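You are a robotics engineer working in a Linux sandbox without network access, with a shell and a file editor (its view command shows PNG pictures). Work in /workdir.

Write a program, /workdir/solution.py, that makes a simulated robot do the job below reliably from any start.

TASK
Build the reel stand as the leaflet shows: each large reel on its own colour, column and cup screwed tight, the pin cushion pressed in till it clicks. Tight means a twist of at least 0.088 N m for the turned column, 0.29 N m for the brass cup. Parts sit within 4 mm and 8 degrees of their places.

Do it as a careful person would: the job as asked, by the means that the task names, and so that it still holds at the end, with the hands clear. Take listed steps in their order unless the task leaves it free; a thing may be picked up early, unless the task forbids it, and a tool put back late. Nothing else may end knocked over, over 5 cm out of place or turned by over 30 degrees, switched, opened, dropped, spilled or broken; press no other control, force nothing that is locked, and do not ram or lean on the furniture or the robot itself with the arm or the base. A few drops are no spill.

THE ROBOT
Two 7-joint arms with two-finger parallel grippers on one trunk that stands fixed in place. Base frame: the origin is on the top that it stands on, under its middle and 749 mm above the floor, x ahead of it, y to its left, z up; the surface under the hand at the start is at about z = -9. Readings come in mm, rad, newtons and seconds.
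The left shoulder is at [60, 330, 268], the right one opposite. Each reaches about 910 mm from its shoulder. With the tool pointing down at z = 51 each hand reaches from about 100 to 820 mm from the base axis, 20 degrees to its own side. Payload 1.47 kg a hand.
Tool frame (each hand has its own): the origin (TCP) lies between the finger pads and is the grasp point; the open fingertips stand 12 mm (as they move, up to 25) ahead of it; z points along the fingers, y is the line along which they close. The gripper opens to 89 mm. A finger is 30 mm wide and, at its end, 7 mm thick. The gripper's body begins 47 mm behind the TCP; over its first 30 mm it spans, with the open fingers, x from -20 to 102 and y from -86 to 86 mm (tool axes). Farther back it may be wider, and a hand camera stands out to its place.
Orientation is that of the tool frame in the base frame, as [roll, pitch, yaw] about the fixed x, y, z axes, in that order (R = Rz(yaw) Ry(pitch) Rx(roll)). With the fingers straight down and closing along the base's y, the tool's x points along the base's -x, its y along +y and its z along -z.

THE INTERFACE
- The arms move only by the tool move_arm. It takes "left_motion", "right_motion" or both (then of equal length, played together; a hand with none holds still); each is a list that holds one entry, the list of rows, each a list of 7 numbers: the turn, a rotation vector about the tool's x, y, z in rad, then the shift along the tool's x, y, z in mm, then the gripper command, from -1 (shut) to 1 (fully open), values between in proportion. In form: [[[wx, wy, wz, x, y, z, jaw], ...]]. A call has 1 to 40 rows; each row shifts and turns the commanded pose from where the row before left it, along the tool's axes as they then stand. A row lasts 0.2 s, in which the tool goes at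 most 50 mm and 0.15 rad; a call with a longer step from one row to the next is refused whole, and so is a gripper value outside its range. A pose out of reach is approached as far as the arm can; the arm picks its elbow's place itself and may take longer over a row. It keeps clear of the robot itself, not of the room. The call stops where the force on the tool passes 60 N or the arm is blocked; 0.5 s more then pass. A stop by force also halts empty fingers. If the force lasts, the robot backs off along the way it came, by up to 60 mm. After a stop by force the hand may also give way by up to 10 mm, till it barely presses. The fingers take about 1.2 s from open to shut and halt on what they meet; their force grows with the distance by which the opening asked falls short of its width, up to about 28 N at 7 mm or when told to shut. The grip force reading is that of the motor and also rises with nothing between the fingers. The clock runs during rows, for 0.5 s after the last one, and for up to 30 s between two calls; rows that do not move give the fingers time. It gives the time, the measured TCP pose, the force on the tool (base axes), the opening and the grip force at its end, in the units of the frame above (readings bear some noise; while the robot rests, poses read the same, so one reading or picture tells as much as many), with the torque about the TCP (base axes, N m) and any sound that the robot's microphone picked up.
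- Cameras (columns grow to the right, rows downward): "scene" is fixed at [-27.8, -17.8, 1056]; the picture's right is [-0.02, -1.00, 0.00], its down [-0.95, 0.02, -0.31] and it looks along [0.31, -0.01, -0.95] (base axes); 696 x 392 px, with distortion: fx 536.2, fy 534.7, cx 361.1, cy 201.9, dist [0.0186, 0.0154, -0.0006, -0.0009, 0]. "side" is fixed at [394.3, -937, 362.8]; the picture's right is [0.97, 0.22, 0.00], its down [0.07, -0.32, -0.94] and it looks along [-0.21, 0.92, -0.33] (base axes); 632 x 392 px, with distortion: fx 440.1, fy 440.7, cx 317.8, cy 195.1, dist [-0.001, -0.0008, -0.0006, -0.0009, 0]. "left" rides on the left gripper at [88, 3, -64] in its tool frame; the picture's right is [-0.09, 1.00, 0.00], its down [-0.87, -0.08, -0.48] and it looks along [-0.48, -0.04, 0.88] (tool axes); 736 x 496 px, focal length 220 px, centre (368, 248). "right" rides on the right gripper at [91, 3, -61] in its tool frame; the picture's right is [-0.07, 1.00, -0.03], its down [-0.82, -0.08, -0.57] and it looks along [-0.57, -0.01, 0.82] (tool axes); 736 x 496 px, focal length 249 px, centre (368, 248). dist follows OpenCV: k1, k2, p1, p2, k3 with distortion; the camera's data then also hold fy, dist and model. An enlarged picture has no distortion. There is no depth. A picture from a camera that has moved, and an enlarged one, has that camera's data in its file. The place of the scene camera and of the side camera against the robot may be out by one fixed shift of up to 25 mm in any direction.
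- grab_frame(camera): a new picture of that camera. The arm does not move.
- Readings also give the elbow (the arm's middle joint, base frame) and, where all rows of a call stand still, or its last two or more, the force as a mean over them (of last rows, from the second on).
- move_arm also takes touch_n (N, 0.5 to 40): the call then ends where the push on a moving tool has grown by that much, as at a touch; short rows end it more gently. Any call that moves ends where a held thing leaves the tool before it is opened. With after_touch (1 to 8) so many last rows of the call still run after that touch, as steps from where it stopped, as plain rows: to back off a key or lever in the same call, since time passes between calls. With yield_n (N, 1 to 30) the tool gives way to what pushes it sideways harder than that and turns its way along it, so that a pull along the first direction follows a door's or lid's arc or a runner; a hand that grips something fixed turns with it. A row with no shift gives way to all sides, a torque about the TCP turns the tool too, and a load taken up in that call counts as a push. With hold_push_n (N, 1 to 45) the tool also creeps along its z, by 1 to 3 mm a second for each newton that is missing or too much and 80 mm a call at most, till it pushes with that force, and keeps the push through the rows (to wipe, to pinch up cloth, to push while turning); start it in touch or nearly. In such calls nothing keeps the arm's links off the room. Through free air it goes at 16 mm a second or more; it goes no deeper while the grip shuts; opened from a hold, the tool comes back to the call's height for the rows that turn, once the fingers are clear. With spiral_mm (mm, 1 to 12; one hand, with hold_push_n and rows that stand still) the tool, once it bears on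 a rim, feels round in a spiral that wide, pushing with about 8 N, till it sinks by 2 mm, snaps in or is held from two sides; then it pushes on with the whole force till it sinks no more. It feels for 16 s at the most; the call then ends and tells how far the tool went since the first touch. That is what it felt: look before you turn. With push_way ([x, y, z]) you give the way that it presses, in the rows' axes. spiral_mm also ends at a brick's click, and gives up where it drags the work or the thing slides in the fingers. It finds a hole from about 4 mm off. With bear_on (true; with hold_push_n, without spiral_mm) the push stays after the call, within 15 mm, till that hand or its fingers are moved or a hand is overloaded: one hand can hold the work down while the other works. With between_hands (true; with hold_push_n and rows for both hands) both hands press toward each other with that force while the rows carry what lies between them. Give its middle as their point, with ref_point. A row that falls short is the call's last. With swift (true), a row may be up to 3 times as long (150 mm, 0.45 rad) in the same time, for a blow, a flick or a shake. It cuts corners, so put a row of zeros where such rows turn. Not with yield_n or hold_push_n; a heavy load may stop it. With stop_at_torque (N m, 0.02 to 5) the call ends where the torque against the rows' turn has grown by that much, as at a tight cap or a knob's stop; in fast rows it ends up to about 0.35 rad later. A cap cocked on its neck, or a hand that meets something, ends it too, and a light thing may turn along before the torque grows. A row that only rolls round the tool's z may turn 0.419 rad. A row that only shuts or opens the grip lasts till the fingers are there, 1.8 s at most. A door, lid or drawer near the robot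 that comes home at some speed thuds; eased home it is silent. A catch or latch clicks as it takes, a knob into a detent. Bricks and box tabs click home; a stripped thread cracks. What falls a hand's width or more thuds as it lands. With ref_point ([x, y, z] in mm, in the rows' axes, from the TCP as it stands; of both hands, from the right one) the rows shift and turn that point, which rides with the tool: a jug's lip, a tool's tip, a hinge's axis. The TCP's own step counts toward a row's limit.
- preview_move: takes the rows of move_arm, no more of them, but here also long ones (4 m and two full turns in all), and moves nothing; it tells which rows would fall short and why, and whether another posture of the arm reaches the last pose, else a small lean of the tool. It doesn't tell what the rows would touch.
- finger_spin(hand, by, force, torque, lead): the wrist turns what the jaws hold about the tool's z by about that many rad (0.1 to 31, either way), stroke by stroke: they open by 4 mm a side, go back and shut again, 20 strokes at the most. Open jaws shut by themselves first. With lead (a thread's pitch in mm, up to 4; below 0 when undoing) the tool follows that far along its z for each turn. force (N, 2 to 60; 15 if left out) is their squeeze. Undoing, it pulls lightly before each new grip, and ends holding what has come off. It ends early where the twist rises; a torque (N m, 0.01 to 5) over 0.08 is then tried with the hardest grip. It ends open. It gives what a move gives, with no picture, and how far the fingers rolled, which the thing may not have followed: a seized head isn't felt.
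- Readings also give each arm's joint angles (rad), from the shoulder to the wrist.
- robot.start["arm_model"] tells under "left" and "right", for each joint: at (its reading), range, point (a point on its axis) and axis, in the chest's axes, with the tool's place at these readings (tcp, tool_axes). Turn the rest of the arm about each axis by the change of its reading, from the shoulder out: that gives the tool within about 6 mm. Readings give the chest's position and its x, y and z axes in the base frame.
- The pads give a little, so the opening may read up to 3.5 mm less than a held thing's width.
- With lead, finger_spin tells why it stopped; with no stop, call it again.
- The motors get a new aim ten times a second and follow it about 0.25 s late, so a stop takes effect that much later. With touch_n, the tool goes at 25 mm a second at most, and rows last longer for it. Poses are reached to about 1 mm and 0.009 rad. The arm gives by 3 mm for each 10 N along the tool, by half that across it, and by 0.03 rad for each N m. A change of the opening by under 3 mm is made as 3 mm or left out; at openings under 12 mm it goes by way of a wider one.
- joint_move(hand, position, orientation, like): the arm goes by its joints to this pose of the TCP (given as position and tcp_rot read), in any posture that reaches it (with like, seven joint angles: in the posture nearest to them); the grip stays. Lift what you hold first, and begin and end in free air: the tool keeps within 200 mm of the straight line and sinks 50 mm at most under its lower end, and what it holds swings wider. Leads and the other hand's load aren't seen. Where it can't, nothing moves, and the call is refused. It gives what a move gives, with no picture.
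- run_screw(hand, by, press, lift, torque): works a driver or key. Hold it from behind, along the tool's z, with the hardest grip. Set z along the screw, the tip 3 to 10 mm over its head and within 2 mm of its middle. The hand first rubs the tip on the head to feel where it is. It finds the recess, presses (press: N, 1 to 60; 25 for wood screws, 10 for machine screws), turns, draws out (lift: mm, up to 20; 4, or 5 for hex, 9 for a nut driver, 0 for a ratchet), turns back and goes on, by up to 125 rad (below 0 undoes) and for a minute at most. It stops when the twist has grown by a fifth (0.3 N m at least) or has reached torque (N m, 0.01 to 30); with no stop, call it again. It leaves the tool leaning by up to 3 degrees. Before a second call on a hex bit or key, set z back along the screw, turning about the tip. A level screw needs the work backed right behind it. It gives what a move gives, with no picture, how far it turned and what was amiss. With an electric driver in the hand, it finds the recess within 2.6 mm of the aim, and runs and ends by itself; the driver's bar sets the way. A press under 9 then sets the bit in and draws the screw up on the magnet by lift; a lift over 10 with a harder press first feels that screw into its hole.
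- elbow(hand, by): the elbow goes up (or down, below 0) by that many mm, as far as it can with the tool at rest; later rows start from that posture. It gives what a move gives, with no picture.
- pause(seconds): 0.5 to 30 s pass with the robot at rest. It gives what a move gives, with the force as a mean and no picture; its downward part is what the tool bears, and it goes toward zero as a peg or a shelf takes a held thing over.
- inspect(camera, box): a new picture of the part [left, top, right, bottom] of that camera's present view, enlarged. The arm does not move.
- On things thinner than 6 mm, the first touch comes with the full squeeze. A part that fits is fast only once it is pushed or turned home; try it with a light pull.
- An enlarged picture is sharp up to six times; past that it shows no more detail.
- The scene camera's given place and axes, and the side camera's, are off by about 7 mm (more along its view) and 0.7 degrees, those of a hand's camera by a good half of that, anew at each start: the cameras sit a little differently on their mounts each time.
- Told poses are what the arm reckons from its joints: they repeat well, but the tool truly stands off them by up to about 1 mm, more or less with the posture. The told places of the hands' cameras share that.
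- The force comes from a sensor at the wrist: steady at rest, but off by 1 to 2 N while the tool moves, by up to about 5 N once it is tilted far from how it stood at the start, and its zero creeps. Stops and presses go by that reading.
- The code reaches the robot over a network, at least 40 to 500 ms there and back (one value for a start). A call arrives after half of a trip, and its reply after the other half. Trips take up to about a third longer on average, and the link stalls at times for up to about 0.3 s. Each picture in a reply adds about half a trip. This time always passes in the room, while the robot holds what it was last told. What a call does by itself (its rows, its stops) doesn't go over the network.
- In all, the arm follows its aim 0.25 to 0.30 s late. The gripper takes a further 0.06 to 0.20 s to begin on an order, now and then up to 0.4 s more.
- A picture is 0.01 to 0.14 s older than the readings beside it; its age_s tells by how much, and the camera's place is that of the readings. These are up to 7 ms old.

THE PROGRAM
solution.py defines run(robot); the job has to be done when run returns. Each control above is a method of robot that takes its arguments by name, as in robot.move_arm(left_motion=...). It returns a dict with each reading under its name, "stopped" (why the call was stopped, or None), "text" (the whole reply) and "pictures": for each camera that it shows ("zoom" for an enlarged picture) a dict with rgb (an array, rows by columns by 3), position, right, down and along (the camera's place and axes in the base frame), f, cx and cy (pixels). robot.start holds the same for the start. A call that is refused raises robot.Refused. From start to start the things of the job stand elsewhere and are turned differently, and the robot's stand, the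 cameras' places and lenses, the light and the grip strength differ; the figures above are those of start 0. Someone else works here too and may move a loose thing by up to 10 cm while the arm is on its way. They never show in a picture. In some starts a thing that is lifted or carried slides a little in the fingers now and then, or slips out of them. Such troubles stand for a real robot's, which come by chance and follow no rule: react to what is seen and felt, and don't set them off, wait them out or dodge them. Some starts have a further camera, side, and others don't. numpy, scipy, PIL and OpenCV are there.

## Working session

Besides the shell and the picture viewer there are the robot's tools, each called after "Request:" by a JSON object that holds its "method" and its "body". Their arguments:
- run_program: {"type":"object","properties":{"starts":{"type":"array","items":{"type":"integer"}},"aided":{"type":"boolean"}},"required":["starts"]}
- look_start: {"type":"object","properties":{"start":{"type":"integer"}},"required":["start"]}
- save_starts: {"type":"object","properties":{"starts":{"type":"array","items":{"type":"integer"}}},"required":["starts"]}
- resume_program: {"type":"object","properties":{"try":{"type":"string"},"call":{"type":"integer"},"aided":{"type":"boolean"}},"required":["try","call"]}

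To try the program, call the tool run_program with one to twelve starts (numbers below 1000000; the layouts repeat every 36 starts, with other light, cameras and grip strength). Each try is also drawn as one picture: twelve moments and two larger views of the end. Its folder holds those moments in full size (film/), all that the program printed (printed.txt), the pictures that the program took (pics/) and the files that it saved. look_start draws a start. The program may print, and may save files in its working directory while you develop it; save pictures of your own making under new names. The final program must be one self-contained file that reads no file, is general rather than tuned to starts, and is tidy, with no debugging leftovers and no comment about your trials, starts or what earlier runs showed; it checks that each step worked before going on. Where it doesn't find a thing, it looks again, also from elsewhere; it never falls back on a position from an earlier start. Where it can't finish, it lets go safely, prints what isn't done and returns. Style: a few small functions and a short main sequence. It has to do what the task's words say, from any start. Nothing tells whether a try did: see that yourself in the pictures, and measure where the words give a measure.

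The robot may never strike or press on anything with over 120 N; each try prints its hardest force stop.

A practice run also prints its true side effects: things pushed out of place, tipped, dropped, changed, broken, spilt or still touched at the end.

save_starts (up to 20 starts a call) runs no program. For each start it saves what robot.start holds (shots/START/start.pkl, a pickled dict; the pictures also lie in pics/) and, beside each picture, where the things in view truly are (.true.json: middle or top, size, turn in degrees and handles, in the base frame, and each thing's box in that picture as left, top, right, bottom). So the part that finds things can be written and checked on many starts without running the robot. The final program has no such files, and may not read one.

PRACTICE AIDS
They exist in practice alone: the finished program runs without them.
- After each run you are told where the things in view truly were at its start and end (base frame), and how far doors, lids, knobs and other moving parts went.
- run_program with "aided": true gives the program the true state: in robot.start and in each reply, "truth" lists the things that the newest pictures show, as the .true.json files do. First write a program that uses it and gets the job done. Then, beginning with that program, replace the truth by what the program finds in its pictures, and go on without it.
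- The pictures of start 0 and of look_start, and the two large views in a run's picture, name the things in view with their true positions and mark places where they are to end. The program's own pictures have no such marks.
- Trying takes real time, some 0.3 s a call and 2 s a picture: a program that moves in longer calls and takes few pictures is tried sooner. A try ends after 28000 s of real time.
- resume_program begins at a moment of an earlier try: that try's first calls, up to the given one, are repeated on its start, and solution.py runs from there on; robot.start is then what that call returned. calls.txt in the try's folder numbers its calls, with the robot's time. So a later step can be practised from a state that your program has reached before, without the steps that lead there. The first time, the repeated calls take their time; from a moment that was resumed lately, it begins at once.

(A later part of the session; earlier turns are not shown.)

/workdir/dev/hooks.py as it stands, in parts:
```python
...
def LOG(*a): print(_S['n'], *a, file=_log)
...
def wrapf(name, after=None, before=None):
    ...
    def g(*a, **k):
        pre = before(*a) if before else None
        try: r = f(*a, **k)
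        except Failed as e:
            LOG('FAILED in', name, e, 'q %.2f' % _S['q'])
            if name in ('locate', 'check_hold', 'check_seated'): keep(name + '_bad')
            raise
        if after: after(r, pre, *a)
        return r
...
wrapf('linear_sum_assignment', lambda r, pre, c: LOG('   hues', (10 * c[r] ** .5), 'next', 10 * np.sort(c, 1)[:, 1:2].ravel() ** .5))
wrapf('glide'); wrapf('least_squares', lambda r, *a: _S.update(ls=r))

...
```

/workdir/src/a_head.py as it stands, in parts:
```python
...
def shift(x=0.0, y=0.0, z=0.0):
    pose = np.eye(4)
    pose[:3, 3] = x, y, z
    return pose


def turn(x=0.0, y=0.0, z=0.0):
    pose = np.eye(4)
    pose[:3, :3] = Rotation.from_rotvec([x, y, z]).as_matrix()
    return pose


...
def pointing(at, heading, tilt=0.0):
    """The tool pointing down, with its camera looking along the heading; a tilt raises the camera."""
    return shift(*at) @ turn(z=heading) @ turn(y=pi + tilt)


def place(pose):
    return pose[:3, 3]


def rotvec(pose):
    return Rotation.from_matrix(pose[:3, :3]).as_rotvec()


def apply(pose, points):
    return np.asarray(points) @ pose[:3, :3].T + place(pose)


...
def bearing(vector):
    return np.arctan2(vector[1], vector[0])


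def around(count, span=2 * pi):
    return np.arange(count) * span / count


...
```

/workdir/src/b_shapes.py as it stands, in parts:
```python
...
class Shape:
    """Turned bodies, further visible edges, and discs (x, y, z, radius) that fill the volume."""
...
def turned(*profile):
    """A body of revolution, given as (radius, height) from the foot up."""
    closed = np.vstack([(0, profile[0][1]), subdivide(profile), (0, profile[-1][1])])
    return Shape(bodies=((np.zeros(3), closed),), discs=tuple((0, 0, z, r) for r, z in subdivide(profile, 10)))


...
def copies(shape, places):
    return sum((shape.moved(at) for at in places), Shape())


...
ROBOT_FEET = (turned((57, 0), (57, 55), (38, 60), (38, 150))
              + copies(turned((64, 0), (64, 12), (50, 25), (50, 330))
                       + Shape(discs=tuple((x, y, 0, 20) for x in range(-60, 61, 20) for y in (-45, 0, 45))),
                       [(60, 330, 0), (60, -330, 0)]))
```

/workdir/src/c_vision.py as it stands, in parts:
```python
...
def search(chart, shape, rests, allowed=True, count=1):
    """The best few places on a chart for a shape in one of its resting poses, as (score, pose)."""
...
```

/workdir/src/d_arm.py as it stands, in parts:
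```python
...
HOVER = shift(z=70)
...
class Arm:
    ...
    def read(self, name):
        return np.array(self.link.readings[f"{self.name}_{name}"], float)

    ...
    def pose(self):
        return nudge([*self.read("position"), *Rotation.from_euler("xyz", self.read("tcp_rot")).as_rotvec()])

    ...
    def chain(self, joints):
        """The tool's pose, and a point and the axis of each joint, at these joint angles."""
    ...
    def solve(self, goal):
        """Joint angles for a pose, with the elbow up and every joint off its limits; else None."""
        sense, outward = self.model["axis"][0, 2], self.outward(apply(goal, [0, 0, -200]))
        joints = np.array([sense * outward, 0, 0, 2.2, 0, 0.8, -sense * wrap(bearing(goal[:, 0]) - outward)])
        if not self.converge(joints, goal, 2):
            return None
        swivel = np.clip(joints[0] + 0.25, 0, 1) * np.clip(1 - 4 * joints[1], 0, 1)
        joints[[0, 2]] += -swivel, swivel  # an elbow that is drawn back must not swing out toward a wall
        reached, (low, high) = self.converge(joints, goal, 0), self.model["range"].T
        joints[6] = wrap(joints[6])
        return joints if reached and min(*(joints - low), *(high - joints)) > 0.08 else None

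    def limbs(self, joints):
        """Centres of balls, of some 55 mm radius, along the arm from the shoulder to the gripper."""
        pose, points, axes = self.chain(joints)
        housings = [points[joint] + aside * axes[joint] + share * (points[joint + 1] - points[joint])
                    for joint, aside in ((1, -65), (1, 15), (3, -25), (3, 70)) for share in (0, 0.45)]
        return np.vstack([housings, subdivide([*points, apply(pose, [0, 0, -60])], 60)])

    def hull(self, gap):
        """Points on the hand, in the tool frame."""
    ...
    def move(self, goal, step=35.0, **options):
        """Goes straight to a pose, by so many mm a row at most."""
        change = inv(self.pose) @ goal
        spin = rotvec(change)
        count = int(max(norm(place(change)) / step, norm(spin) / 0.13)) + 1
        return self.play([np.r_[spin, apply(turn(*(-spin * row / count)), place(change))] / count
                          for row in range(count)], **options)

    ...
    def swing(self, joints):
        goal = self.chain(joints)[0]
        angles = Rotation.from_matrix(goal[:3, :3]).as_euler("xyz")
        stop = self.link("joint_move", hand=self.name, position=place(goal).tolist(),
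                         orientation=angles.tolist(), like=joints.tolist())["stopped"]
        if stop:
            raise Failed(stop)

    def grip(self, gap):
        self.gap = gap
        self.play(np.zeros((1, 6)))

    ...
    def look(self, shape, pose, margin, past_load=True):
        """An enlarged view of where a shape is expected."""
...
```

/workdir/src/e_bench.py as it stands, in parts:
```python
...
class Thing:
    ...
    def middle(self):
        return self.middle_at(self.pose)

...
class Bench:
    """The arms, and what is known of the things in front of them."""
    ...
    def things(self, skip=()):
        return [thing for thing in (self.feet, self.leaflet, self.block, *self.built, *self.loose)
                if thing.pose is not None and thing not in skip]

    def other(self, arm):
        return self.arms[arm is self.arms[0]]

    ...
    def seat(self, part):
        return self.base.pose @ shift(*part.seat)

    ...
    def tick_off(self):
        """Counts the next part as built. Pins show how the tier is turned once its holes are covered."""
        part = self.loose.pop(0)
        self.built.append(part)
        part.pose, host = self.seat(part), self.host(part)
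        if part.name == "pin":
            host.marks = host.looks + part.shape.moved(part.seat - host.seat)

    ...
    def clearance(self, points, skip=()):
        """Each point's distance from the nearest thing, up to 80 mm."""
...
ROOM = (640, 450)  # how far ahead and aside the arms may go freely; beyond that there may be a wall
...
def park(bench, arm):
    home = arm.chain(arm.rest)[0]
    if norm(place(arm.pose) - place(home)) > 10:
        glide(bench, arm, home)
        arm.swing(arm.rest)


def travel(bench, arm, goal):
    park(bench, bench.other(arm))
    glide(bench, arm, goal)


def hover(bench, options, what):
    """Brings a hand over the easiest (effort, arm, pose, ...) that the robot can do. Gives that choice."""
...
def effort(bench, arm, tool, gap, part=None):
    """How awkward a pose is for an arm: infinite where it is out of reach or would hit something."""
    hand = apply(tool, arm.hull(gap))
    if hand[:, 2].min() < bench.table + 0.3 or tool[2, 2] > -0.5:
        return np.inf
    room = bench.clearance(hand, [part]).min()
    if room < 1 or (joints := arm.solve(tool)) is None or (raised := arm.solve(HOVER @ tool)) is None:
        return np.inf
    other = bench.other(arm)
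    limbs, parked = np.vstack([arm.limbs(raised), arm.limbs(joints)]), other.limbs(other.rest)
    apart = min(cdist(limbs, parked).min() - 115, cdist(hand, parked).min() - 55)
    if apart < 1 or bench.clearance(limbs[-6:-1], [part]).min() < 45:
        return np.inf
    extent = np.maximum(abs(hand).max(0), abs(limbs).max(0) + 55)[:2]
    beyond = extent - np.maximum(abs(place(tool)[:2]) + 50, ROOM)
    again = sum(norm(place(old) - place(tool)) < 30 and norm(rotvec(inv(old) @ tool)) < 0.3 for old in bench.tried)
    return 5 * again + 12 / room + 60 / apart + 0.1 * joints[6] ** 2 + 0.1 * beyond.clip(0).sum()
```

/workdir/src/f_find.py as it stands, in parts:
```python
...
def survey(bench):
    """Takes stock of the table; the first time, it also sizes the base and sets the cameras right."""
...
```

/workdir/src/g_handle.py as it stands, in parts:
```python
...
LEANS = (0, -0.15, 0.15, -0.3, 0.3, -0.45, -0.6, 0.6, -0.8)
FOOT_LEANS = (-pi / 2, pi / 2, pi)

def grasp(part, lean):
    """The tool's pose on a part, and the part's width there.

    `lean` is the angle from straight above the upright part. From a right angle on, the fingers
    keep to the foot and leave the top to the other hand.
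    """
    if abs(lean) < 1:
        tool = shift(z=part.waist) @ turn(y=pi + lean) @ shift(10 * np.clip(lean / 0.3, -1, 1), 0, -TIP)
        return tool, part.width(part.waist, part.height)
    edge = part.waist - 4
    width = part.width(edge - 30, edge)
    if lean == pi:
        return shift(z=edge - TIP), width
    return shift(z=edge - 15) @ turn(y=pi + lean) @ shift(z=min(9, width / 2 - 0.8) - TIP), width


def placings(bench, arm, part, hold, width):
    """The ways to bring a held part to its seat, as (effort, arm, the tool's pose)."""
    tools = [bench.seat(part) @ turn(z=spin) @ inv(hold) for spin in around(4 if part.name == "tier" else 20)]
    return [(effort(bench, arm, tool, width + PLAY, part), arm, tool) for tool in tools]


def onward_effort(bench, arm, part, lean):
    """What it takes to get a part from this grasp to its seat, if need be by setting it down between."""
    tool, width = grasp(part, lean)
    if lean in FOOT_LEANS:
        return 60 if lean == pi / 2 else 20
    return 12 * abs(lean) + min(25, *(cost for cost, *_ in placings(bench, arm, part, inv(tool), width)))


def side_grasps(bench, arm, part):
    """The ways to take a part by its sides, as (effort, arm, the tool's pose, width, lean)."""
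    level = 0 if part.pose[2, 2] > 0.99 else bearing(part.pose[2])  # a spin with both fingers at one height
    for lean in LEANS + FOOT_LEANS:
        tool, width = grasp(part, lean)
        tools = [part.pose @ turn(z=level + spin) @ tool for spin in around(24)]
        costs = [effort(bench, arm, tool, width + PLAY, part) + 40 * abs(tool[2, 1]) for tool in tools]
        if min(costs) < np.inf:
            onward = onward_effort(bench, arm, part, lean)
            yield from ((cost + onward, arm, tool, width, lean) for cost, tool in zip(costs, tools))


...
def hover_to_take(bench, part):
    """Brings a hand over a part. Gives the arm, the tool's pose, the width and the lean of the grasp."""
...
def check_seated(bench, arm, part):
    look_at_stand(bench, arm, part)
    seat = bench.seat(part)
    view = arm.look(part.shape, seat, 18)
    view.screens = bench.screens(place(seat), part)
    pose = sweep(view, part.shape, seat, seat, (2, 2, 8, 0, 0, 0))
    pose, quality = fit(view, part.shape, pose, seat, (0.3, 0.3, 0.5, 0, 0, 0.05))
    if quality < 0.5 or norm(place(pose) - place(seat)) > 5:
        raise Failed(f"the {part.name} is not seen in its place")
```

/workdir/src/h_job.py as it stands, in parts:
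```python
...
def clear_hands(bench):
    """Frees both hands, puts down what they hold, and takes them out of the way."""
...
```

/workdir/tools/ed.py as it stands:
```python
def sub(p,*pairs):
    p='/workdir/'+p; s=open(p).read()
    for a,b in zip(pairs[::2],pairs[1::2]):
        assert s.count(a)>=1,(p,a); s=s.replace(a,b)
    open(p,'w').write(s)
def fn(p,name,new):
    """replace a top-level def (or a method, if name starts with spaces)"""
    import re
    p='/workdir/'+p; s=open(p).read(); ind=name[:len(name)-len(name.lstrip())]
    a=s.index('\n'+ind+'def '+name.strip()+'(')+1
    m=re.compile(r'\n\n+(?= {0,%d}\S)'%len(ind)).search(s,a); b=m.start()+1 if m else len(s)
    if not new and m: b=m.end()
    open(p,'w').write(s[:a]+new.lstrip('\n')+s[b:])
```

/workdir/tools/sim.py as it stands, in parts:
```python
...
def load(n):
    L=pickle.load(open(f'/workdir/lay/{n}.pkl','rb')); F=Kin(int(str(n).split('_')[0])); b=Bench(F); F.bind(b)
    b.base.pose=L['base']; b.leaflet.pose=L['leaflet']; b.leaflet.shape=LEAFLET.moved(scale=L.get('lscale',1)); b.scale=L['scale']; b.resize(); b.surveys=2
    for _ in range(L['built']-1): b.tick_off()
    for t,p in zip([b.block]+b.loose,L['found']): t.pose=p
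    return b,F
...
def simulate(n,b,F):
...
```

```bash
cd /workdir && python3 - <<'EOF'
import pickle,re,numpy as np
D=pickle.load(open('runs/030_start0/prev.pkl','rb'))
from itertools import groupby
for k,g in groupby(D,key=lambda d:d[:3]):
    if (k[0]=='left')==(k[1][1]>0): continue
    o=[]
    for *_,spin,tool,t in g:
        m=re.search(r'short by ([\d.]+)',t)
        o.append('%d:%s'%(round(np.degrees(spin)),'Y' if not m else ('b' if 'body' in t else 'a' if 'other arm' in t else 'j' if 'joint' in t else '?')+m[1][:-2]))
    print(*k,' '.join(o))
EOF
cat > dev/e15.py <<'EOF'

import pickle, re
def run(robot):
    np.set_printoptions(precision=2, suppress=True, linewidth=200)
    b = Bench(robot)
    for arm in b.arms: arm.move(shift(min(0, 420 - arm.pose[0, 3]), 0, max(0, 300 - arm.pose[2, 3])) @ arm.pose)
    for arm in b.arms: park(b, arm)
    def ok(arm, tool):
        change = inv(arm.pose) @ tool
        return 'fall short' not in b.link('preview_move', **{f'{arm.name}_motion': [[np.r_[rotvec(change), place(change), 35 / 44.5 - 1].tolist()]]})['text']
    for arm, foot, angs in ((b.arms[0], np.array([60, -330, 0]), (0, 0.75, 1.57)), (b.arms[1], np.array([60, 330, 0]), (0, -1.2))):
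        for ang in angs:
            u = np.array([np.cos(ang), np.sin(ang), 0])
            for tilt in (0, 0.3, 0.6):
                try:
                    travel(b, arm, pointing(foot + 200 * u + [0, 0, 130], ang + pi, tilt)); arm.grip(35)
                except Failed as e: print(ang, tilt, e); continue
                o = []
                for z in (25, 32, 40, 50, 70, 110):
                    lo, hi = 60, 188
                    for _ in range(6):
                        r = (lo + hi) / 2
                        if ok(arm, pointing(foot + r * u + [0, 0, z], ang + pi, tilt)): hi = r
                        else: lo = r
                    t = pointing(foot + hi * u + [0, 0, z], ang + pi, tilt); H = apply(t, arm.hull(35)); c = b.clearance(H)
                    o.append('z%d r%d c%.0f' % (z, hi, c.min()))
                print(arm.name, ang, tilt, ' | '.join(o))
EOF
tools/mk dev/e15.py
```

```text
left (152, -318) 0 150:b67 225:a61 330:b85
left (152, -318) -0.3 135:b73 150:b47 165:b47 180:b44 195:b34 210:b29 225:b35 240:b41
left (152, -318) -0.6 120:?85 135:?70 150:?45 165:b43 180:b38 195:b26 210:b25 225:b32 240:b38 255:b42
left (152, -318) -0.8 105:?136 120:?129 135:?116 150:?89 165:?46 180:b32 195:b16 210:b21 225:b28 240:b35 255:b39 270:b42
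left (152, -318) 0.3 60:b54 315:b44 330:a78
left (152, -318) 0.6 0:b41 15:b38 30:b39 45:b37 60:b42 75:b42 300:?116 315:?62 330:b44 345:b42
right (92, 251) -0.3 75:a63 90:a56 105:b64 120:a53 135:a56 150:a63
right (92, 251) -0.6 45:b49 60:b28 75:b20 90:b5 105:Y 120:b17 135:b25 150:b27 165:b26 180:b36
right (92, 251) -0.8 30:a171 45:b35 60:b51 75:b20 90:Y 105:Y 120:b12 135:b20 150:b24 165:b23 180:b29 195:b46
right (92, 251) 0.6 0:a134 225:b32 240:b28 345:a127
right (53, 226) 0 45:a124 60:a121 75:a122 90:a122 105:b132 120:b129 135:a122 225:a138 315:a171
right (53, 226) -0.3 30:a217 45:a101 60:b35 75:b6 90:Y 105:a29 120:b57 135:a58 150:a70
right (53, 226) -0.6 0:a199 15:a166 30:b29 45:Y 60:b64 75:b60 90:b24 105:Y 120:Y 135:Y 150:Y 165:b28
right (53, 226) -0.8 0:a226 15:a179 30:Y 45:Y 60:b88 75:b44 90:Y 105:Y 120:Y 135:Y 150:Y 165:b17 180:b40
right (53, 226) 0.3 210:a109 225:a71 315:a171 330:a183
right (53, 226) 0.6 180:b55 195:b39 210:b9 225:Y 240:Y 255:Y 270:Y 285:a112 300:a128 315:a137 330:a142 345:a146
1393 /workdir/solution.py
```

Request:
{"method": "run_program", "body": {"starts": [0], "aided": true}}

```text
start 0: the program ran to its end; ended at 62 s after 221 calls; force stops 0; side effects: none; picture: runs/031_start0/film.png
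truly, at the start (base frame, mm): reel stand base middle [267.0, 66.0, 20.0], turned -102.0 degrees; large red reel middle [193.0, -293.0, 15.0], turned 153.0 degrees; large yellow reel middle [274.0, 371.0, 15.0], turned -127.0 degrees; large green reel middle [458.0, -32.0, 15.0], turned 118.0 degrees; large blue reel middle [489.0, 334.0, 15.0], turned -112.0 degrees; large pink reel middle [503.0, 236.0, 15.0], turned 177.0 degrees; upper tier middle [201.0, -156.0, 6.0], turned -28.0 degrees; brass pin middle [367.0, 344.0, 20.0], turned -17.0 degrees; small white reel middle [387.0, -348.0, 7.0], turned 5.0 degrees; brass pin middle [348.0, 311.0, 20.0], turned -24.0 degrees; small white reel middle [452.0, 103.0, 7.0], turned 27.0 degrees; brass pin middle [328.0, 278.0, 20.0], turned -147.0 degrees; small white reel middle [261.0, -395.0, 7.0], turned -173.0 degrees; brass pin middle [308.0, 245.0, 20.0], turned -73.0 degrees; small white reel middle [455.0, 18.0, 7.0], turned -172.0 degrees; turned column middle [404.0, -227.0, 7.0], turned -83.0 degrees
truly, at the end (base frame, mm): reel stand base middle [267.0, 66.0, 20.0], turned -102.0 degrees; large red reel middle [193.0, -293.0, 15.0], turned 153.0 degrees; large yellow reel middle [274.0, 371.0, 15.0], turned -127.0 degrees; large green reel middle [458.0, -32.0, 15.0], turned 118.0 degrees; large blue reel middle [489.0, 334.0, 15.0], turned -112.0 degrees; large pink reel middle [503.0, 236.0, 15.0], turned 177.0 degrees; upper tier middle [201.0, -156.0, 6.0], turned -28.0 degrees; brass pin middle [367.0, 344.0, 20.0], turned -17.0 degrees; small white reel middle [387.0, -348.0, 7.0], turned 5.0 degrees; brass pin middle [348.0, 311.0, 20.0], turned -24.0 degrees; small white reel middle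 [452.0, 103.0, 7.0], turned 27.0 degrees; brass pin middle [328.0, 278.0, 20.0], turned -147.0 degrees; small white reel middle [261.0, -395.0, 7.0], turned -173.0 degrees; brass pin middle [308.0, 245.0, 20.0], turned -73.0 degrees; small white reel middle [455.0, 18.0, 7.0], turned -172.0 degrees; turned column middle [404.0, -227.0, 7.0], turned -83.0 degrees
left 0 0 z25 r130 c24 | z32 r130 c24 | z40 r130 c24 | z50 r130 c24 | z70 r130 c24 | z110 r126 c20
0 0.3 joint_move was refused: it found no way there; nothing moved
0 0.6 joint_move was refused: it found no way there; nothing moved
left 0.75 0 z25 r138 c29 | z32 r138 c29 | z40 r140 c31 | z50 r140 c31 | z70 r142 c36 | z110 r150 c44
0.75 0.3 joint_move was refused: it found no way there; nothing moved
0.75 0.6 joint_move was refused: it found no way there; nothing moved
1.57 0 the hand has no clear way
1.57 0.3 the hand has no clear way
1.57 0.6 the hand has no clear way
right 0 0 z25 r128 c22 | z32 r128 c22 | z40 r128 c22 | z50 r128 c22 | z70 r126 c20 | z110 r122 c16
right 0 0.3 z25 r188 c48 | z32 r188 c48 | z40 r188 c48 | z50 r186 c46 | z70 r182 c42 | z110 r174 c34
0 0.6 joint_move was refused: it found no way there; nothing moved
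right -1.2 0 z25 r116 c10 | z32 r116 c10 | z40 r116 c10 | z50 r116 c10 | z70 r122 c16 | z110 r122 c16
-1.2 0.3 joint_move was refused: it found no way there; nothing moved
-1.2 0.6 joint_move was refused: it found no way there; nothing moved
```

```bash
cd /workdir && sed -i 's/for tilt in (0, 0.3, 0.6)/for tilt in (-0.3, -0.6, -0.9, -1.15)/; s/(0, 0.75, 1.57))/(0, 0.3, 0.75))/; s/(0, -1.2))/(-1.57, -1.2))/; s/foot + 200 \* u + \[0, 0, 130\]/foot + 160 * u + [0, 0, 130]/; s/(25, 32, 40, 50, 70, 110)/(18, 25, 32, 40, 50, 70)/; s/lo, hi = 60, 188/lo, hi = 76, 140/' dev/e15.py; tools/mk dev/e15.py
```

```text
1393 /workdir/solution.py
```

Request:
{"method": "run_program", "body": {"starts": [0], "aided": true}}

```text
start 0: the program ran to its end; ended at 100 s after 529 calls; force stops 0; side effects: none; picture: runs/032_start0/film.png
truly, at the start (base frame, mm): reel stand base middle [267.0, 66.0, 20.0], turned -102.0 degrees; large red reel middle [193.0, -293.0, 15.0], turned 153.0 degrees; large yellow reel middle [274.0, 371.0, 15.0], turned -127.0 degrees; large green reel middle [458.0, -32.0, 15.0], turned 118.0 degrees; large blue reel middle [489.0, 334.0, 15.0], turned -112.0 degrees; large pink reel middle [503.0, 236.0, 15.0], turned 177.0 degrees; upper tier middle [201.0, -156.0, 6.0], turned -28.0 degrees; brass pin middle [367.0, 344.0, 20.0], turned -17.0 degrees; small white reel middle [387.0, -348.0, 7.0], turned 5.0 degrees; brass pin middle [348.0, 311.0, 20.0], turned -24.0 degrees; small white reel middle [452.0, 103.0, 7.0], turned 27.0 degrees; brass pin middle [328.0, 278.0, 20.0], turned -147.0 degrees; small white reel middle [261.0, -395.0, 7.0], turned -173.0 degrees; brass pin middle [308.0, 245.0, 20.0], turned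 -73.0 degrees; small white reel middle [455.0, 18.0, 7.0], turned -172.0 degrees; turned column middle [404.0, -227.0, 7.0], turned -83.0 degrees
truly, at the end (base frame, mm): reel stand base middle [267.0, 66.0, 20.0], turned -102.0 degrees; large red reel middle [193.0, -293.0, 15.0], turned 153.0 degrees; large yellow reel middle [274.0, 371.0, 15.0], turned -127.0 degrees; large green reel middle [458.0, -32.0, 15.0], turned 118.0 degrees; large blue reel middle [489.0, 334.0, 15.0], turned -112.0 degrees; large pink reel middle [503.0, 236.0, 15.0], turned 177.0 degrees; upper tier middle [201.0, -156.0, 6.0], turned -28.0 degrees; brass pin middle [367.0, 344.0, 20.0], turned -17.0 degrees; small white reel middle [387.0, -348.0, 7.0], turned 5.0 degrees; brass pin middle [348.0, 311.0, 20.0], turned -24.0 degrees; small white reel middle [452.0, 103.0, 7.0], turned 27.0 degrees; brass pin middle [328.0, 278.0, 20.0], turned -147.0 degrees; small white reel middle [261.0, -395.0, 7.0], turned -173.0 degrees; brass pin middle [308.0, 245.0, 20.0], turned -73.0 degrees; small white reel middle [455.0, 18.0, 7.0], turned -172.0 degrees; turned column middle [404.0, -227.0, 7.0], turned -83.0 degrees
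left 0 -0.3 z18 r101 c6 | z25 r101 c6 | z32 r101 c11 | z40 r102 c17 | z50 r102 c19 | z70 r102 c24
0 -0.6 the hand has no clear way
0 -0.9 the hand has no clear way
0 -1.15 the hand has no clear way
left 0.3 -0.3 z18 r99 c-3 | z25 r99 c2 | z32 r99 c8 | z40 r100 c14 | z50 r103 c19 | z70 r102 c24
left 0.3 -0.6 z18 r92 c-5 | z25 r97 c-0 | z32 r101 c7 | z40 r106 c14 | z50 r108 c21 | z70 r107 c33
left 0.3 -0.9 z18 r102 c-2 | z25 r104 c3 | z32 r107 c7 | z40 r110 c13 | z50 r110 c23 | z70 r110 c33
left 0.3 -1.15 z18 r105 c-2 | z25 r108 c1 | z32 r111 c8 | z40 r111 c16 | z50 r110 c26 | z70 r110 c33
left 0.75 -0.3 z18 r96 c-5 | z25 r96 c1 | z32 r96 c6 | z40 r97 c12 | z50 r100 c19 | z70 r100 c22
left 0.75 -0.6 z18 r88 c-7 | z25 r93 c-1 | z32 r97 c3 | z40 r102 c11 | z50 r106 c21 | z70 r105 c31
left 0.75 -0.9 z18 r98 c-4 | z25 r101 c-1 | z32 r104 c5 | z40 r107 c13 | z50 r107 c23 | z70 r107 c30
left 0.75 -1.15 z18 r100 c-6 | z25 r104 c1 | z32 r108 c8 | z40 r108 c16 | z50 r107 c25 | z70 r107 c30
-1.57 -0.3 the hand has no clear way
-1.57 -0.6 joint_move was refused: it found no way there; nothing moved
-1.57 -0.9 the hand has no clear way
-1.57 -1.15 the hand has no clear way
right -1.2 -0.3 z18 r94 c-1 | z25 r96 c4 | z32 r99 c9 | z40 r101 c16 | z50 r105 c21 | z70 r115 c37
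right -1.2 -0.6 z18 r81 c-6 | z25 r86 c1 | z32 r91 c7 | z40 r96 c13 | z50 r99 c20 | z70 r98 c24
right -1.2 -0.9 z18 r89 c-1 | z25 r92 c3 | z32 r97 c8 | z40 r100 c13 | z50 r101 c21 | z70 r100 c24
right -1.2 -1.15 z18 r90 c-3 | z25 r97 c3 | z32 r101 c8 | z40 r100 c16 | z50 r101 c20 | z70 r100 c24
```

```bash
cd /workdir && cat > /tmp/e.py <<'EOF'
exec(open('/workdir/tools/ed.py').read())
sub('src/b_shapes.py','''              + copies(turned((64, 0), (64, 12), (50, 25), (50, 330))
''','''              + copies(turned((64, 0), (64, 12), (50, 25), (50, 330)) + Shape(discs=((0, 0, 330, 76),))
''')
sub('src/d_arm.py','''np.clip(1 - 4 * joints[1], 0, 1)
        joints[[0, 2]] += -swivel, swivel  # an elbow that is drawn back must not swing out toward a wall
''','''np.clip(max(1 - 4 * joints[1], 3 * joints[0] - 3.5), 0, 1)
        joints[[0, 2]] += -swivel, swivel  # keeps the elbow off a wall at the side, and off the camera's mast
''')
sub('src/e_bench.py','''    if apart < 1 or bench.clearance(limbs[-6:-1], [part]).min() < 45:
        return np.inf
    extent = np.maximum(abs(hand).max(0), abs(limbs).max(0) + 55)[:2]
    beyond = extent - np.maximum(abs(place(tool)[:2]) + 50, ROOM)
''','''    extent = np.maximum(abs(hand).max(0), abs(limbs).max(0) + 55)[:2]
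    beyond = extent - np.maximum(abs(place(tool)[:2]) + 50, ROOM)
    if apart < 1 or beyond[1] > 60 or bench.clearance(limbs[-6:-1], [part]).min() < 45:
        return np.inf
''')
sub('src/g_handle.py','def grasp(part, lean):','def grasp(part, lean, past=10):',
'''    `lean` is the angle from straight above the upright part. From a right angle on, the fingers
    keep to the foot and leave the top to the other hand.
''','''    `lean` is the angle from straight above the upright part; leaning fingertips have their middle
    so far `past` its axis. From a right angle on, they keep to the foot and leave the top to the other hand.
''','shift(10 * np.clip','shift(past * np.clip',
'''def onward_effort(bench, arm, part, lean):''','''def onward_effort(bench, arm, part, lean, past):''',
'''    tool, width = grasp(part, lean)
    if lean in FOOT''','''    tool, width = grasp(part, lean, past)
    if lean in FOOT''',
'''    return 12 * abs(lean) + min(25,''','''    return 12 * abs(lean) + 5 - past / 2 + min(25,''',
'''    for lean in LEANS + FOOT_LEANS:
        tool, width = grasp(part, lean)
''','''    for lean, past in (*product(LEANS + FOOT_LEANS, [10]), *product((-0.3, -0.45, -0.6), (0, -8))):
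        tool, width = grasp(part, lean, past)
''','onward_effort(bench, arm, part, lean)\n','onward_effort(bench, arm, part, lean, past)\n')
sub('src/g_handle.py','(0.3, 0.3, 0.5, 0, 0, 0.05)','(0.3, 0.3, 2, 0, 0, 0.05)','(2, 2, 8, 0, 0, 0)','(slack, slack, 8, 0, 0, 0)',
'''    seat = bench.seat(part)
    view = arm.look(part.shape, seat, 18)''','''    seat, slack = bench.seat(part), 2 if "reel" in part.name else 1
    view = arm.look(part.shape, seat, 18)''')
sub('dev/hooks.py',"wrapf('glide');","wrapf('glide', None, lambda b, a, g: _S.update(goal=f'{a.name} {place(g)} {g[:3, 2]}'));","LOG('FAILED in', name, e, 'q %.2f' % _S['q'])","LOG('FAILED in', name, e, _S['goal'] if name == 'glide' else 'q %.2f' % _S['q'])")
EOF
python3 /tmp/e.py; cat > dev/dry.py <<'EOF'

# ---- dry run: travels and previews only
def run(robot):
    b = Bench(robot)
    for arm in b.arms: arm.move(shift(min(0, 420 - arm.pose[0, 3]), 0, max(0, 300 - arm.pose[2, 3])) @ arm.pose)
    clear_hands(b); survey(b)
    while b.loose:
        p = b.loose[0]; x, y, _ = p.middle
        if np.hypot(x - 60, abs(y) - 330) < 150 or x < 130:
            n = _S['n']; b.tried = []; LOG('PART', p.name, p.middle)
            try:
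                arm, tool, width, lean = hover_to_take(b, p); k = _S['n'] - n
                hover(b, placings(b, arm, p, inv(tool) @ p.pose, width), 'place')
                print(p.name, p.middle[:2].round(), arm.name, lean, k, _S['n'] - n)
            except Failed as e: print(p.name, p.middle[:2].round(), 'FAILED', e)
        b.tick_off()
    clear_hands(b)
EOF
tools/mk dev/hooks.py dev/dry.py; tools/simall 4 20
```

```text
1472 /workdir/solution.py
4 86s ext 718 598 y 519 b 133 | column r (416,-78) c22/6 l-1.6; FAIL small reel [ 93. 252.]
20 80s ext 610 491 y 432 b 145 | column l (357,287) c19/10 l-0.6; large reel r (39,229) c13/29 l-0.5; FAIL large reel [ 40. 232.]; large reel r (15,86) c12/29 l-0.3; small reel l (167,-317) c19/8 l-0.5
```

Request:
{"method": "run_program", "body": {"starts": [184,200,213], "aided": true}}

```text
start 184: the program ran to its end; ended at 184 s after 117 calls; force stops 0; side effects: none; picture: runs/033_start184/film.png
truly, at the start (base frame, mm): reel stand base middle [182.0, 133.0, 23.0], turned 154.0 degrees; large red reel middle [72.0, -71.0, 18.0], turned 32.0 degrees; large yellow reel middle [151.0, 518.0, 18.0], turned 35.0 degrees; large green reel middle [386.0, -205.0, 18.0], turned 32.0 degrees; large blue reel middle [120.0, -123.0, 18.0], turned 95.0 degrees; large pink reel middle [446.0, 376.0, 18.0], turned 145.0 degrees; upper tier middle [308.0, -117.0, 9.0], turned -82.0 degrees; brass pin middle [241.0, 451.0, 23.0], turned 50.0 degrees; small white reel middle [345.0, 190.0, 10.0], turned -152.0 degrees; brass pin middle [235.0, 415.0, 23.0], turned 82.0 degrees; small white reel middle [92.0, 251.0, 10.0], turned -77.0 degrees; brass pin middle [228.0, 379.0, 23.0], turned -73.0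 degrees; small white reel middle [360.0, 61.0, 10.0], turned 10.0 degrees; brass pin middle [222.0, 343.0, 23.0], turned -156.0 degrees; small white reel middle [258.0, -209.0, 10.0], turned -100.0 degrees; turned column middle [417.0, -96.0, 10.0], turned -87.0 degrees
truly, at the end (base frame, mm): reel stand base middle [182.0, 133.0, 23.0], turned 154.0 degrees; large red reel middle [72.0, -71.0, 18.0], turned 32.0 degrees; large yellow reel middle [151.0, 518.0, 18.0], turned 35.0 degrees; large green reel middle [386.0, -205.0, 18.0], turned 32.0 degrees; large blue reel middle [120.0, -123.0, 18.0], turned 95.0 degrees; large pink reel middle [446.0, 376.0, 18.0], turned 145.0 degrees; upper tier middle [308.0, -117.0, 9.0], turned -82.0 degrees; brass pin middle [241.0, 451.0, 23.0], turned 50.0 degrees; small white reel middle [345.0, 190.0, 10.0], turned -152.0 degrees; brass pin middle [235.0, 415.0, 23.0], turned 82.0 degrees; small white reel middle [92.0, 251.0, 10.0], turned -77.0 degrees; brass pin middle [228.0, 379.0, 23.0], turned -73.0 degrees; small white reel middle [360.0, 61.0, 10.0], turned 10.0 degrees; brass pin middle [222.0, 343.0, 23.0], turned -156.0 degrees; small white reel middle [258.0, -209.0, 10.0], turned -100.0 degrees; turned column middle [417.0, -96.0, 10.0], turned -87.0 degrees
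large reel [ 71. -71.] left 0 9 13
large reel [ 120. -124.] left 0 4 7
small reel [ 92. 250.] FAILED no hand can get at the small reel

start 200: the program ran to its end; ended at 319 s after 162 calls; force stops 0; side effects: none; picture: runs/033_start200/film.png
truly, at the start (base frame, mm): reel stand base middle [193.0, 145.0, 21.0], turned -166.0 degrees; large red reel middle [42.0, 231.0, 16.0], turned 137.0 degrees; large yellow reel middle [16.0, 79.0, 16.0], turned 127.0 degrees; large green reel middle [326.0, 40.0, 16.0], turned 148.0 degrees; large blue reel middle [346.0, 206.0, 16.0], turned 175.0 degrees; large pink reel middle [359.0, 432.0, 16.0], turned -146.0 degrees; upper tier middle [125.0, -99.0, 9.0], turned 75.0 degrees; brass pin middle [301.0, -34.0, 21.0], turned -53.0 degrees; small white reel middle [328.0, 157.0, 10.0], turned -159.0 degrees; brass pin middle [299.0, -67.0, 21.0], turned -74.0 degrees; small white reel middle [152.0, -318.0, 10.0], turned 117.0 degrees; brass pin middle [297.0, -101.0, 21.0], turned -22.0 degrees; small white reel middle [226.0, -19.0, 10.0], turned -128.0 degrees; brass pin middle [295.0, -134.0, 21.0], turned -136.0 degrees; small white reel middle [442.0, 327.0, 10.0], turned -123.0 degrees; turned column middle [348.0, 308.0, 10.0], turned -68.0 degrees
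truly, at the end (base frame, mm): reel stand base middle [193.0, 145.0, 21.0], turned -166.0 degrees; large red reel middle [42.0, 231.0, 16.0], turned 137.0 degrees; large yellow reel middle [16.0, 79.0, 16.0], turned 127.0 degrees; large green reel middle [326.0, 40.0, 16.0], turned 148.0 degrees; large blue reel middle [346.0, 206.0, 16.0], turned 175.0 degrees; large pink reel middle [359.0, 432.0, 16.0], turned -146.0 degrees; upper tier middle [125.0, -99.0, 9.0], turned 75.0 degrees; brass pin middle [301.0, -34.0, 21.0], turned -53.0 degrees; small white reel middle [328.0, 157.0, 10.0], turned -159.0 degrees; brass pin middle [299.0, -67.0, 21.0], turned -74.0 degrees; small white reel middle [152.0, -318.0, 10.0], turned 117.0 degrees; brass pin middle [297.0, -101.0, 21.0], turned -22.0 degrees; small white reel middle [226.0, -19.0, 10.0], turned -128.0 degrees; brass pin middle [295.0, -134.0, 21.0], turned -136.0 degrees; small white reel middle [442.0, 327.0, 10.0], turned -123.0 degrees; turned column middle [348.0, 308.0, 10.0], turned -68.0 degrees
large reel [ 43. 229.] left -0.8 11 16
large reel [18. 78.] right -0.3 9 13
tier [125. -99.] left 0 9 12
small reel [ 151. -318.] left -0.45 3 8
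cushion [194. 320.] right -0.15 8 11

start 213: the program ran to its end; ended at 195 s after 127 calls; force stops 0; side effects: none; picture: runs/033_start213/film.png
truly, at the start (base frame, mm): reel stand base middle [271.0, -73.0, 25.0], turned -101.0 degrees; large red reel middle [337.0, 144.0, 20.0], turned 91.0 degrees; large yellow reel middle [325.0, 241.0, 20.0], turned 102.0 degrees; large green reel middle [274.0, -381.0, 20.0], turned -21.0 degrees; large blue reel middle [432.0, -141.0, 20.0], turned -26.0 degrees; large pink reel middle [219.0, 174.0, 20.0], turned 120.0 degrees; upper tier middle [213.0, -256.0, 12.0], turned 70.0 degrees; brass pin middle [423.0, -246.0, 25.0], turned 69.0 degrees; small white reel middle [482.0, -200.0, 13.0], turned -73.0 degrees; brass pin middle [418.0, -281.0, 25.0], turned -135.0 degrees; small white reel middle [151.0, 94.0, 13.0], turned 127.0 degrees; brass pin middle [413.0, -316.0, 25.0], turned -145.0 degrees; small white reel middle [53.0, 226.0, 13.0], turned -162.0 degrees; brass pin middle [408.0, -351.0, 25.0], turned -53.0 degrees; small white reel middle [174.0, -463.0, 13.0], turned -3.0 degrees; turned column middle [428.0, -10.0, 13.0], turned 178.0 degrees
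truly, at the end (base frame, mm): reel stand base middle [271.0, -73.0, 25.0], turned -101.0 degrees; large red reel middle [337.0, 144.0, 20.0], turned 91.0 degrees; large yellow reel middle [325.0, 241.0, 20.0], turned 102.0 degrees; large green reel middle [274.0, -381.0, 20.0], turned -21.0 degrees; large blue reel middle [432.0, -141.0, 20.0], turned -26.0 degrees; large pink reel middle [219.0, 174.0, 20.0], turned 120.0 degrees; upper tier middle [213.0, -256.0, 12.0], turned 70.0 degrees; brass pin middle [423.0, -246.0, 25.0], turned 69.0 degrees; small white reel middle [482.0, -200.0, 13.0], turned -73.0 degrees; brass pin middle [418.0, -281.0, 25.0], turned -135.0 degrees; small white reel middle [151.0, 94.0, 13.0], turned 127.0 degrees; brass pin middle [413.0, -316.0, 25.0], turned -145.0 degrees; small white reel middle [53.0, 226.0, 13.0], turned -162.0 degrees; brass pin middle [408.0, -351.0, 25.0], turned -53.0 degrees; small white reel middle [174.0, -463.0, 13.0], turned -3.0 degrees; turned column middle [428.0, -10.0, 13.0], turned 178.0 degrees
small reel [ 54. 226.] left -0.8 15 19
```

```bash
cd /workdir && tools/lg 213 PART 20; tools/lg 200 PART 14 5; tools/lg 184 PART 5; python3 tools/sim.py 20 2>&1 | head -3; cat > tools/why.py <<'EOF'
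exec(open('/workdir/tools/sim.py').read())
n=sys.argv[1]; b,F=load(n); xy=np.array(eval(sys.argv[2]))
part=min((t for t in b.loose if t.pose is not None),key=lambda t:norm(t.middle[:2]-xy))
while b.loose[0] is not part and not os.environ.get('EARLY'): b.tick_off()
for arm in b.arms:
  rows=[]
  level=0 if part.pose[2,2]>.99 else bearing(part.pose[2])
  for lean,past in product(LEANS,(10,0,-8)):
    t,w=grasp(part,lean,past)
    for sp in around(24):
        tool=part.pose@turn(z=level+sp)@t; hand=apply(tool,arm.hull(w+10))
        if hand[:,2].min()<b.table+.3 or tool[2,2]>-.5: continue
        if b.clearance(hand,[part]).min()<-6: continue
        rooms={(x.name,*x.middle[:2].round()):b.clearance(hand,[y for y in b.things() if y is not x]) for x in b.things([part])}
        k=min(rooms,key=lambda k:rooms[k].min()); j=arm.solve(tool); r=arm.solve(HOVER@tool)
        if j is not None and r is not None:
            o=b.other(arm); pk=o.limbs(o.rest); L=np.vstack([arm.limbs(r),arm.limbs(j)]); ap=min(cdist(L,pk).min()-115,cdist(hand,pk).min()-55); lc=b.clearance(L[-6:-1],[part]).min()-45
            rows.append((min(ap,rooms[k].min(),lc),'%s lean %.2f/%d spin %.0f room %.1f %s at %s apart %.0f limb %.0f ext %.0f j %s e %.1f'%(arm.name,lean,past,np.degrees(sp),rooms[k].min(),k[0],arm.hull(w+10)[rooms[k].argmin()].round(),ap,lc,abs(L[:,1]).max()+55,r[:4],effort(b,arm,tool,w+10,part))))
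  for r in sorted(rows,reverse=True)[:4]: print(n,r[1])
EOF
python3 tools/why.py 4 93,252; python3 tools/why.py 33 53,226
```

```text
101 PART small reel [ 54.4 226.   13.2]
103 FAILED in glide joint_move was refused: it found no way there; nothing moved right [ 54.4 224.3 108.6] [ 0.   0.4 -0.9]
105 FAILED in glide joint_move was refused: it found no way there; nothing moved right [ 52.9 220.6 108.1] [ 0.1  0.5 -0.8]
107 FAILED in glide joint_move was refused: it found no way there; nothing moved right [ 53.9 224.4 108.6] [ 0.1  0.4 -0.9]
116   hover the small reel left [ 57.1 215.7  36.5] tilt 0.80 rank 3 cost 13.4 of 55 (-0.8,)
120   hover place left [323.9 -84.3 139.7] tilt 0.80 rank 0 cost 1.8 of 3 ()
127   done clear_hands
94 PART large reel [ 43.4 229.5  15.5]
96 FAILED in glide joint_move was refused: it found no way there; nothing moved right [ 43.1 227.8 110. ] [ 0.1  0.4 -0.9]
105   hover the large reel left [ 44.2 218.9  37.9] tilt 0.80 rank 1 cost 14.9 of 29 (-0.8,)
105 FAILED in glide the hand has no clear way left [188.1 205.3 124.5] [-0.5 -0.6 -0.7]
105 FAILED in glide the hand has no clear way left [190.2 202.8 124.5] [-0.6 -0.4 -0.7]
110   hover place left [191.5 199.7  54.5] tilt 0.80 rank 2 cost 3.2 of 3 ()
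110 PART large reel [18.  78.1 15.5]
116 FAILED in glide joint_move was refused: it found no way there; nothing moved right [ 18.4  79.7 110. ] [-0.1 -0.4 -0.9]
119   hover the large reel right [19.9 85.1 37. ] tilt 0.30 rank 1 cost 12.1 of 28 (-0.3,)
123   hover place right [133.5 143.1  53.6] tilt 0.30 rank 0 cost 1.7 of 7 ()
123 PART tier [125.4 -98.8   8.1]
132   hover the tier left [125.4 -98.8  35.8] tilt 0.00 rank 0 cost 1.8 of 433 (0,)
135   hover place left [194.7 143.4 118.9] tilt 0.00 rank 0 cost 1.0 of 4 ()
135 PART small reel [ 151.4 -318.3    9. ]
111 PART small reel [ 91.7 250.4  10.2]
111 FAILED in hover no hand can get at the small reel q 0.75
   x2
117   done clear_hands
large reel: no hand can get at the large reel's place
20 78s ext 610 491 y 432 b 145 | column l (357,287) c19/10 l-0.6; large reel r (39,229) c13/29 l-0.5; FAIL large reel [ 40. 232.]; large reel r (15,86) c12/29 l-0.3; small reel l (167,-317) c19/8 l-0.5
33 left lean -0.60/-8 spin 105 room 18.0 robot at [-15. -24.  24.] apart 320 limb 35 ext 482 j [ 0.45 -0.85  1.08  2.85] e 4.0
33 left lean -0.45/-8 spin 105 room 17.4 robot at [-15. -24.  24.] apart 345 limb 35 ext 512 j [ 0.47 -1.24  1.08  2.92] e inf
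33 left lean -0.45/0 spin 90 room 15.7 robot at [-15. -17.  24.] apart 350 limb 35 ext 548 j [ 0.61 -1.3   1.09  2.93] e inf
33 left lean -0.60/-8 spin 60 room 15.2 robot at [-15.  24.  24.] apart 341 limb 35 ext 568 j [ 0.91 -0.91  1.12  2.87] e inf
33 right lean -0.45/0 spin 90 room 15.7 robot at [-15. -17.  24.] apart 60 limb 35 ext 442 j [0.58 0.44 0.95 2.24] e 2.2
33 right lean -0.30/-8 spin 90 room 15.5 robot at [-56.   0. -85.] apart 49 limb 30 ext 439 j [0.59 0.47 1.01 2.17] e 2.5
33 right lean -0.60/-8 spin 60 room 15.2 robot at [-15.  24.  24.] apart 82 limb 20 ext 438 j [0.62 0.5  1.1  2.24] e 1.7
33 right lean -0.45/-8 spin 60 room 14.7 robot at [-15.  24.  24.] apart 65 limb 35 ext 439 j [0.62 0.51 1.09 2.18] e 1.9
```

```bash
cd /workdir && python3 - <<'EOF' 2>&1 | tail -22
exec(open('/workdir/tools/sim.py').read())
b,F=load(20)
_h=headroom
def headroom(bench,arm,start,end,goal):
    r=_h(bench,arm,start,end,goal)
    if r<=0 and arm.load and arm.load.name!='column':
        now=arm.read('joint angles'); e=arm.solve(end); s=arm.solve(start)
        print(arm.name,'%.1f'%r,place(end),s,e)
    return r
b.tick_off(); b.loose=b.loose[:1]
simulate(20,b,F)
EOF
cat > dev/e15.py <<'EOF'

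import pickle, re
def run(robot):
    np.set_printoptions(precision=2, suppress=True, linewidth=200)
    b = Bench(robot)
    for arm in b.arms: arm.move(shift(min(0, 420 - arm.pose[0, 3]), 0, max(0, 300 - arm.pose[2, 3])) @ arm.pose)
    for arm in b.arms: park(b, arm); arm.grip(40)
    rng = np.random.default_rng(1); out = []
    for arm in b.arms:
        travel(b, arm, pointing((300, -arm.side * 50, 250), pi - arm.side))
        home = arm.read('joint angles'); n = 0
        while n < 130:
            t = pointing((rng.uniform(0, 250), -arm.side * rng.uniform(-80, 400), rng.uniform(130, 260)), rng.uniform(0, 7), rng.uniform(-.7, .3))
            j = arm.solve(t); o = b.other(arm)
            if j is None or b.clearance(apply(t, arm.hull(40))).min() < 0: continue
            L = arm.limbs(j)
            if abs(L[:, 1]).max() > 420: continue
            m = min(cdist(L, o.limbs(o.rest)).min() - 115, norm(L[:, :2], axis=1).min() - 70)
            if not -25 < m < 45: continue
            n += 1
            arm.swing(np.r_[j[0] - 0.6, j[1:]]) if j[0] + j[2] > 0.7 and arm.chain(np.r_[j[0] - 0.6, j[1:]])[0][0, 3] > 230 else arm.swing(home)
            try: arm.swing(j); ok = True
            except OutOfReach: ok = False
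            out.append((arm.name, j, ok, arm.read('joint angles'), o.read('joint angles')))
            if ok: arm.swing(np.r_[j[0] - 0.6, j[1:]])
            pickle.dump(out, open('jm.pkl', 'wb'))
EOF
tools/mk dev/e15.py
```

```text
right -68.3 [180.39 200.33 127.71] [ 0.59  0.52  1.05  2.16 -1.2   0.51 -2.05] [ 0.94  0.77  0.52  1.3  -0.15  1.56  0.51]
right -65.8 [180.39 200.33 160.  ] [ 0.61  0.31  1.02  2.19 -0.81  0.45 -2.32] [ 0.94  0.75  0.52  1.24 -0.14  1.64  0.51]
right -59.6 [180.39 200.33 200.  ] [ 0.62  0.16  1.01  2.18 -0.49  0.48 -2.55] [ 0.95  0.73  0.54  1.16 -0.14  1.74  0.52]
right -28.6 [180.39 200.33 240.  ] [ 0.63  0.05  1.01  2.14 -0.26  0.55 -2.73] [ 0.95  0.74  0.59  1.03 -0.16  1.85  0.54]
right -19.9 [180.39 200.33 300.  ] [ 0.63 -0.06  0.98  2.03 -0.07  0.7  -2.88] [ 0.96  0.86  0.83  0.71 -0.34  2.11  0.63]
right -inf [180.39 200.33 400.  ] [ 0.64 -0.1   0.95  1.77 -0.01  0.98 -2.94] None
right -73.7 [179.89 200.59 127.71] [ 0.59  0.52  1.05  2.16 -1.2   0.51 -2.05] [ 0.84  0.91  0.84  1.21 -0.49  1.7   0.39]
right -73.5 [179.89 200.59 160.  ] [ 0.61  0.31  1.02  2.19 -0.81  0.45 -2.32] [ 0.84  0.9   0.87  1.16 -0.49  1.78  0.39]
right -66.4 [179.89 200.59 200.  ] [ 0.62  0.16  1.01  2.18 -0.49  0.48 -2.55] [ 0.84  0.9   0.95  1.06 -0.52  1.89  0.41]
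right -32.5 [179.89 200.59 240.  ] [ 0.63  0.05  1.01  2.14 -0.26  0.55 -2.73] [ 0.84  0.99  1.17  0.9  -0.68  2.07  0.47]
right -inf [179.89 200.59 300.  ] [ 0.63 -0.06  0.98  2.03 -0.07  0.7  -2.88] None
right -inf [179.89 200.59 400.  ] [ 0.64 -0.1   0.95  1.77 -0.01  0.98 -2.94] None
right -54.8 [180.78 199.93 127.71] [ 0.59  0.52  1.05  2.16 -1.2   0.51 -2.05] [1.03 0.66 0.29 1.42 0.1  1.44 0.64]
right -49.3 [180.78 199.93 160.  ] [ 0.61  0.31  1.02  2.19 -0.81  0.45 -2.32] [1.03 0.63 0.28 1.37 0.11 1.51 0.65]
right -49.6 [180.78 199.93 200.  ] [ 0.62  0.16  1.01  2.18 -0.49  0.48 -2.55] [1.04 0.61 0.28 1.3  0.12 1.61 0.67]
right -23.8 [180.78 199.93 240.  ] [ 0.63  0.05  1.01  2.14 -0.26  0.55 -2.73] [1.05 0.6  0.28 1.2  0.13 1.72 0.69]
right -17.4 [180.78 199.93 300.  ] [ 0.63 -0.06  0.98  2.03 -0.07  0.7  -2.88] [1.06 0.63 0.29 0.97 0.12 1.9  0.73]
right -inf [180.78 199.93 400.  ] [ 0.64 -0.1   0.95  1.77 -0.01  0.98 -2.94] None
large reel: no hand can get at the large reel's place
20 4s ext 610 455 y 232 b 145 | large reel r (39,229) c13/34 l-0.5; FAIL large reel [ 40. 232.]
1392 /workdir/solution.py
```

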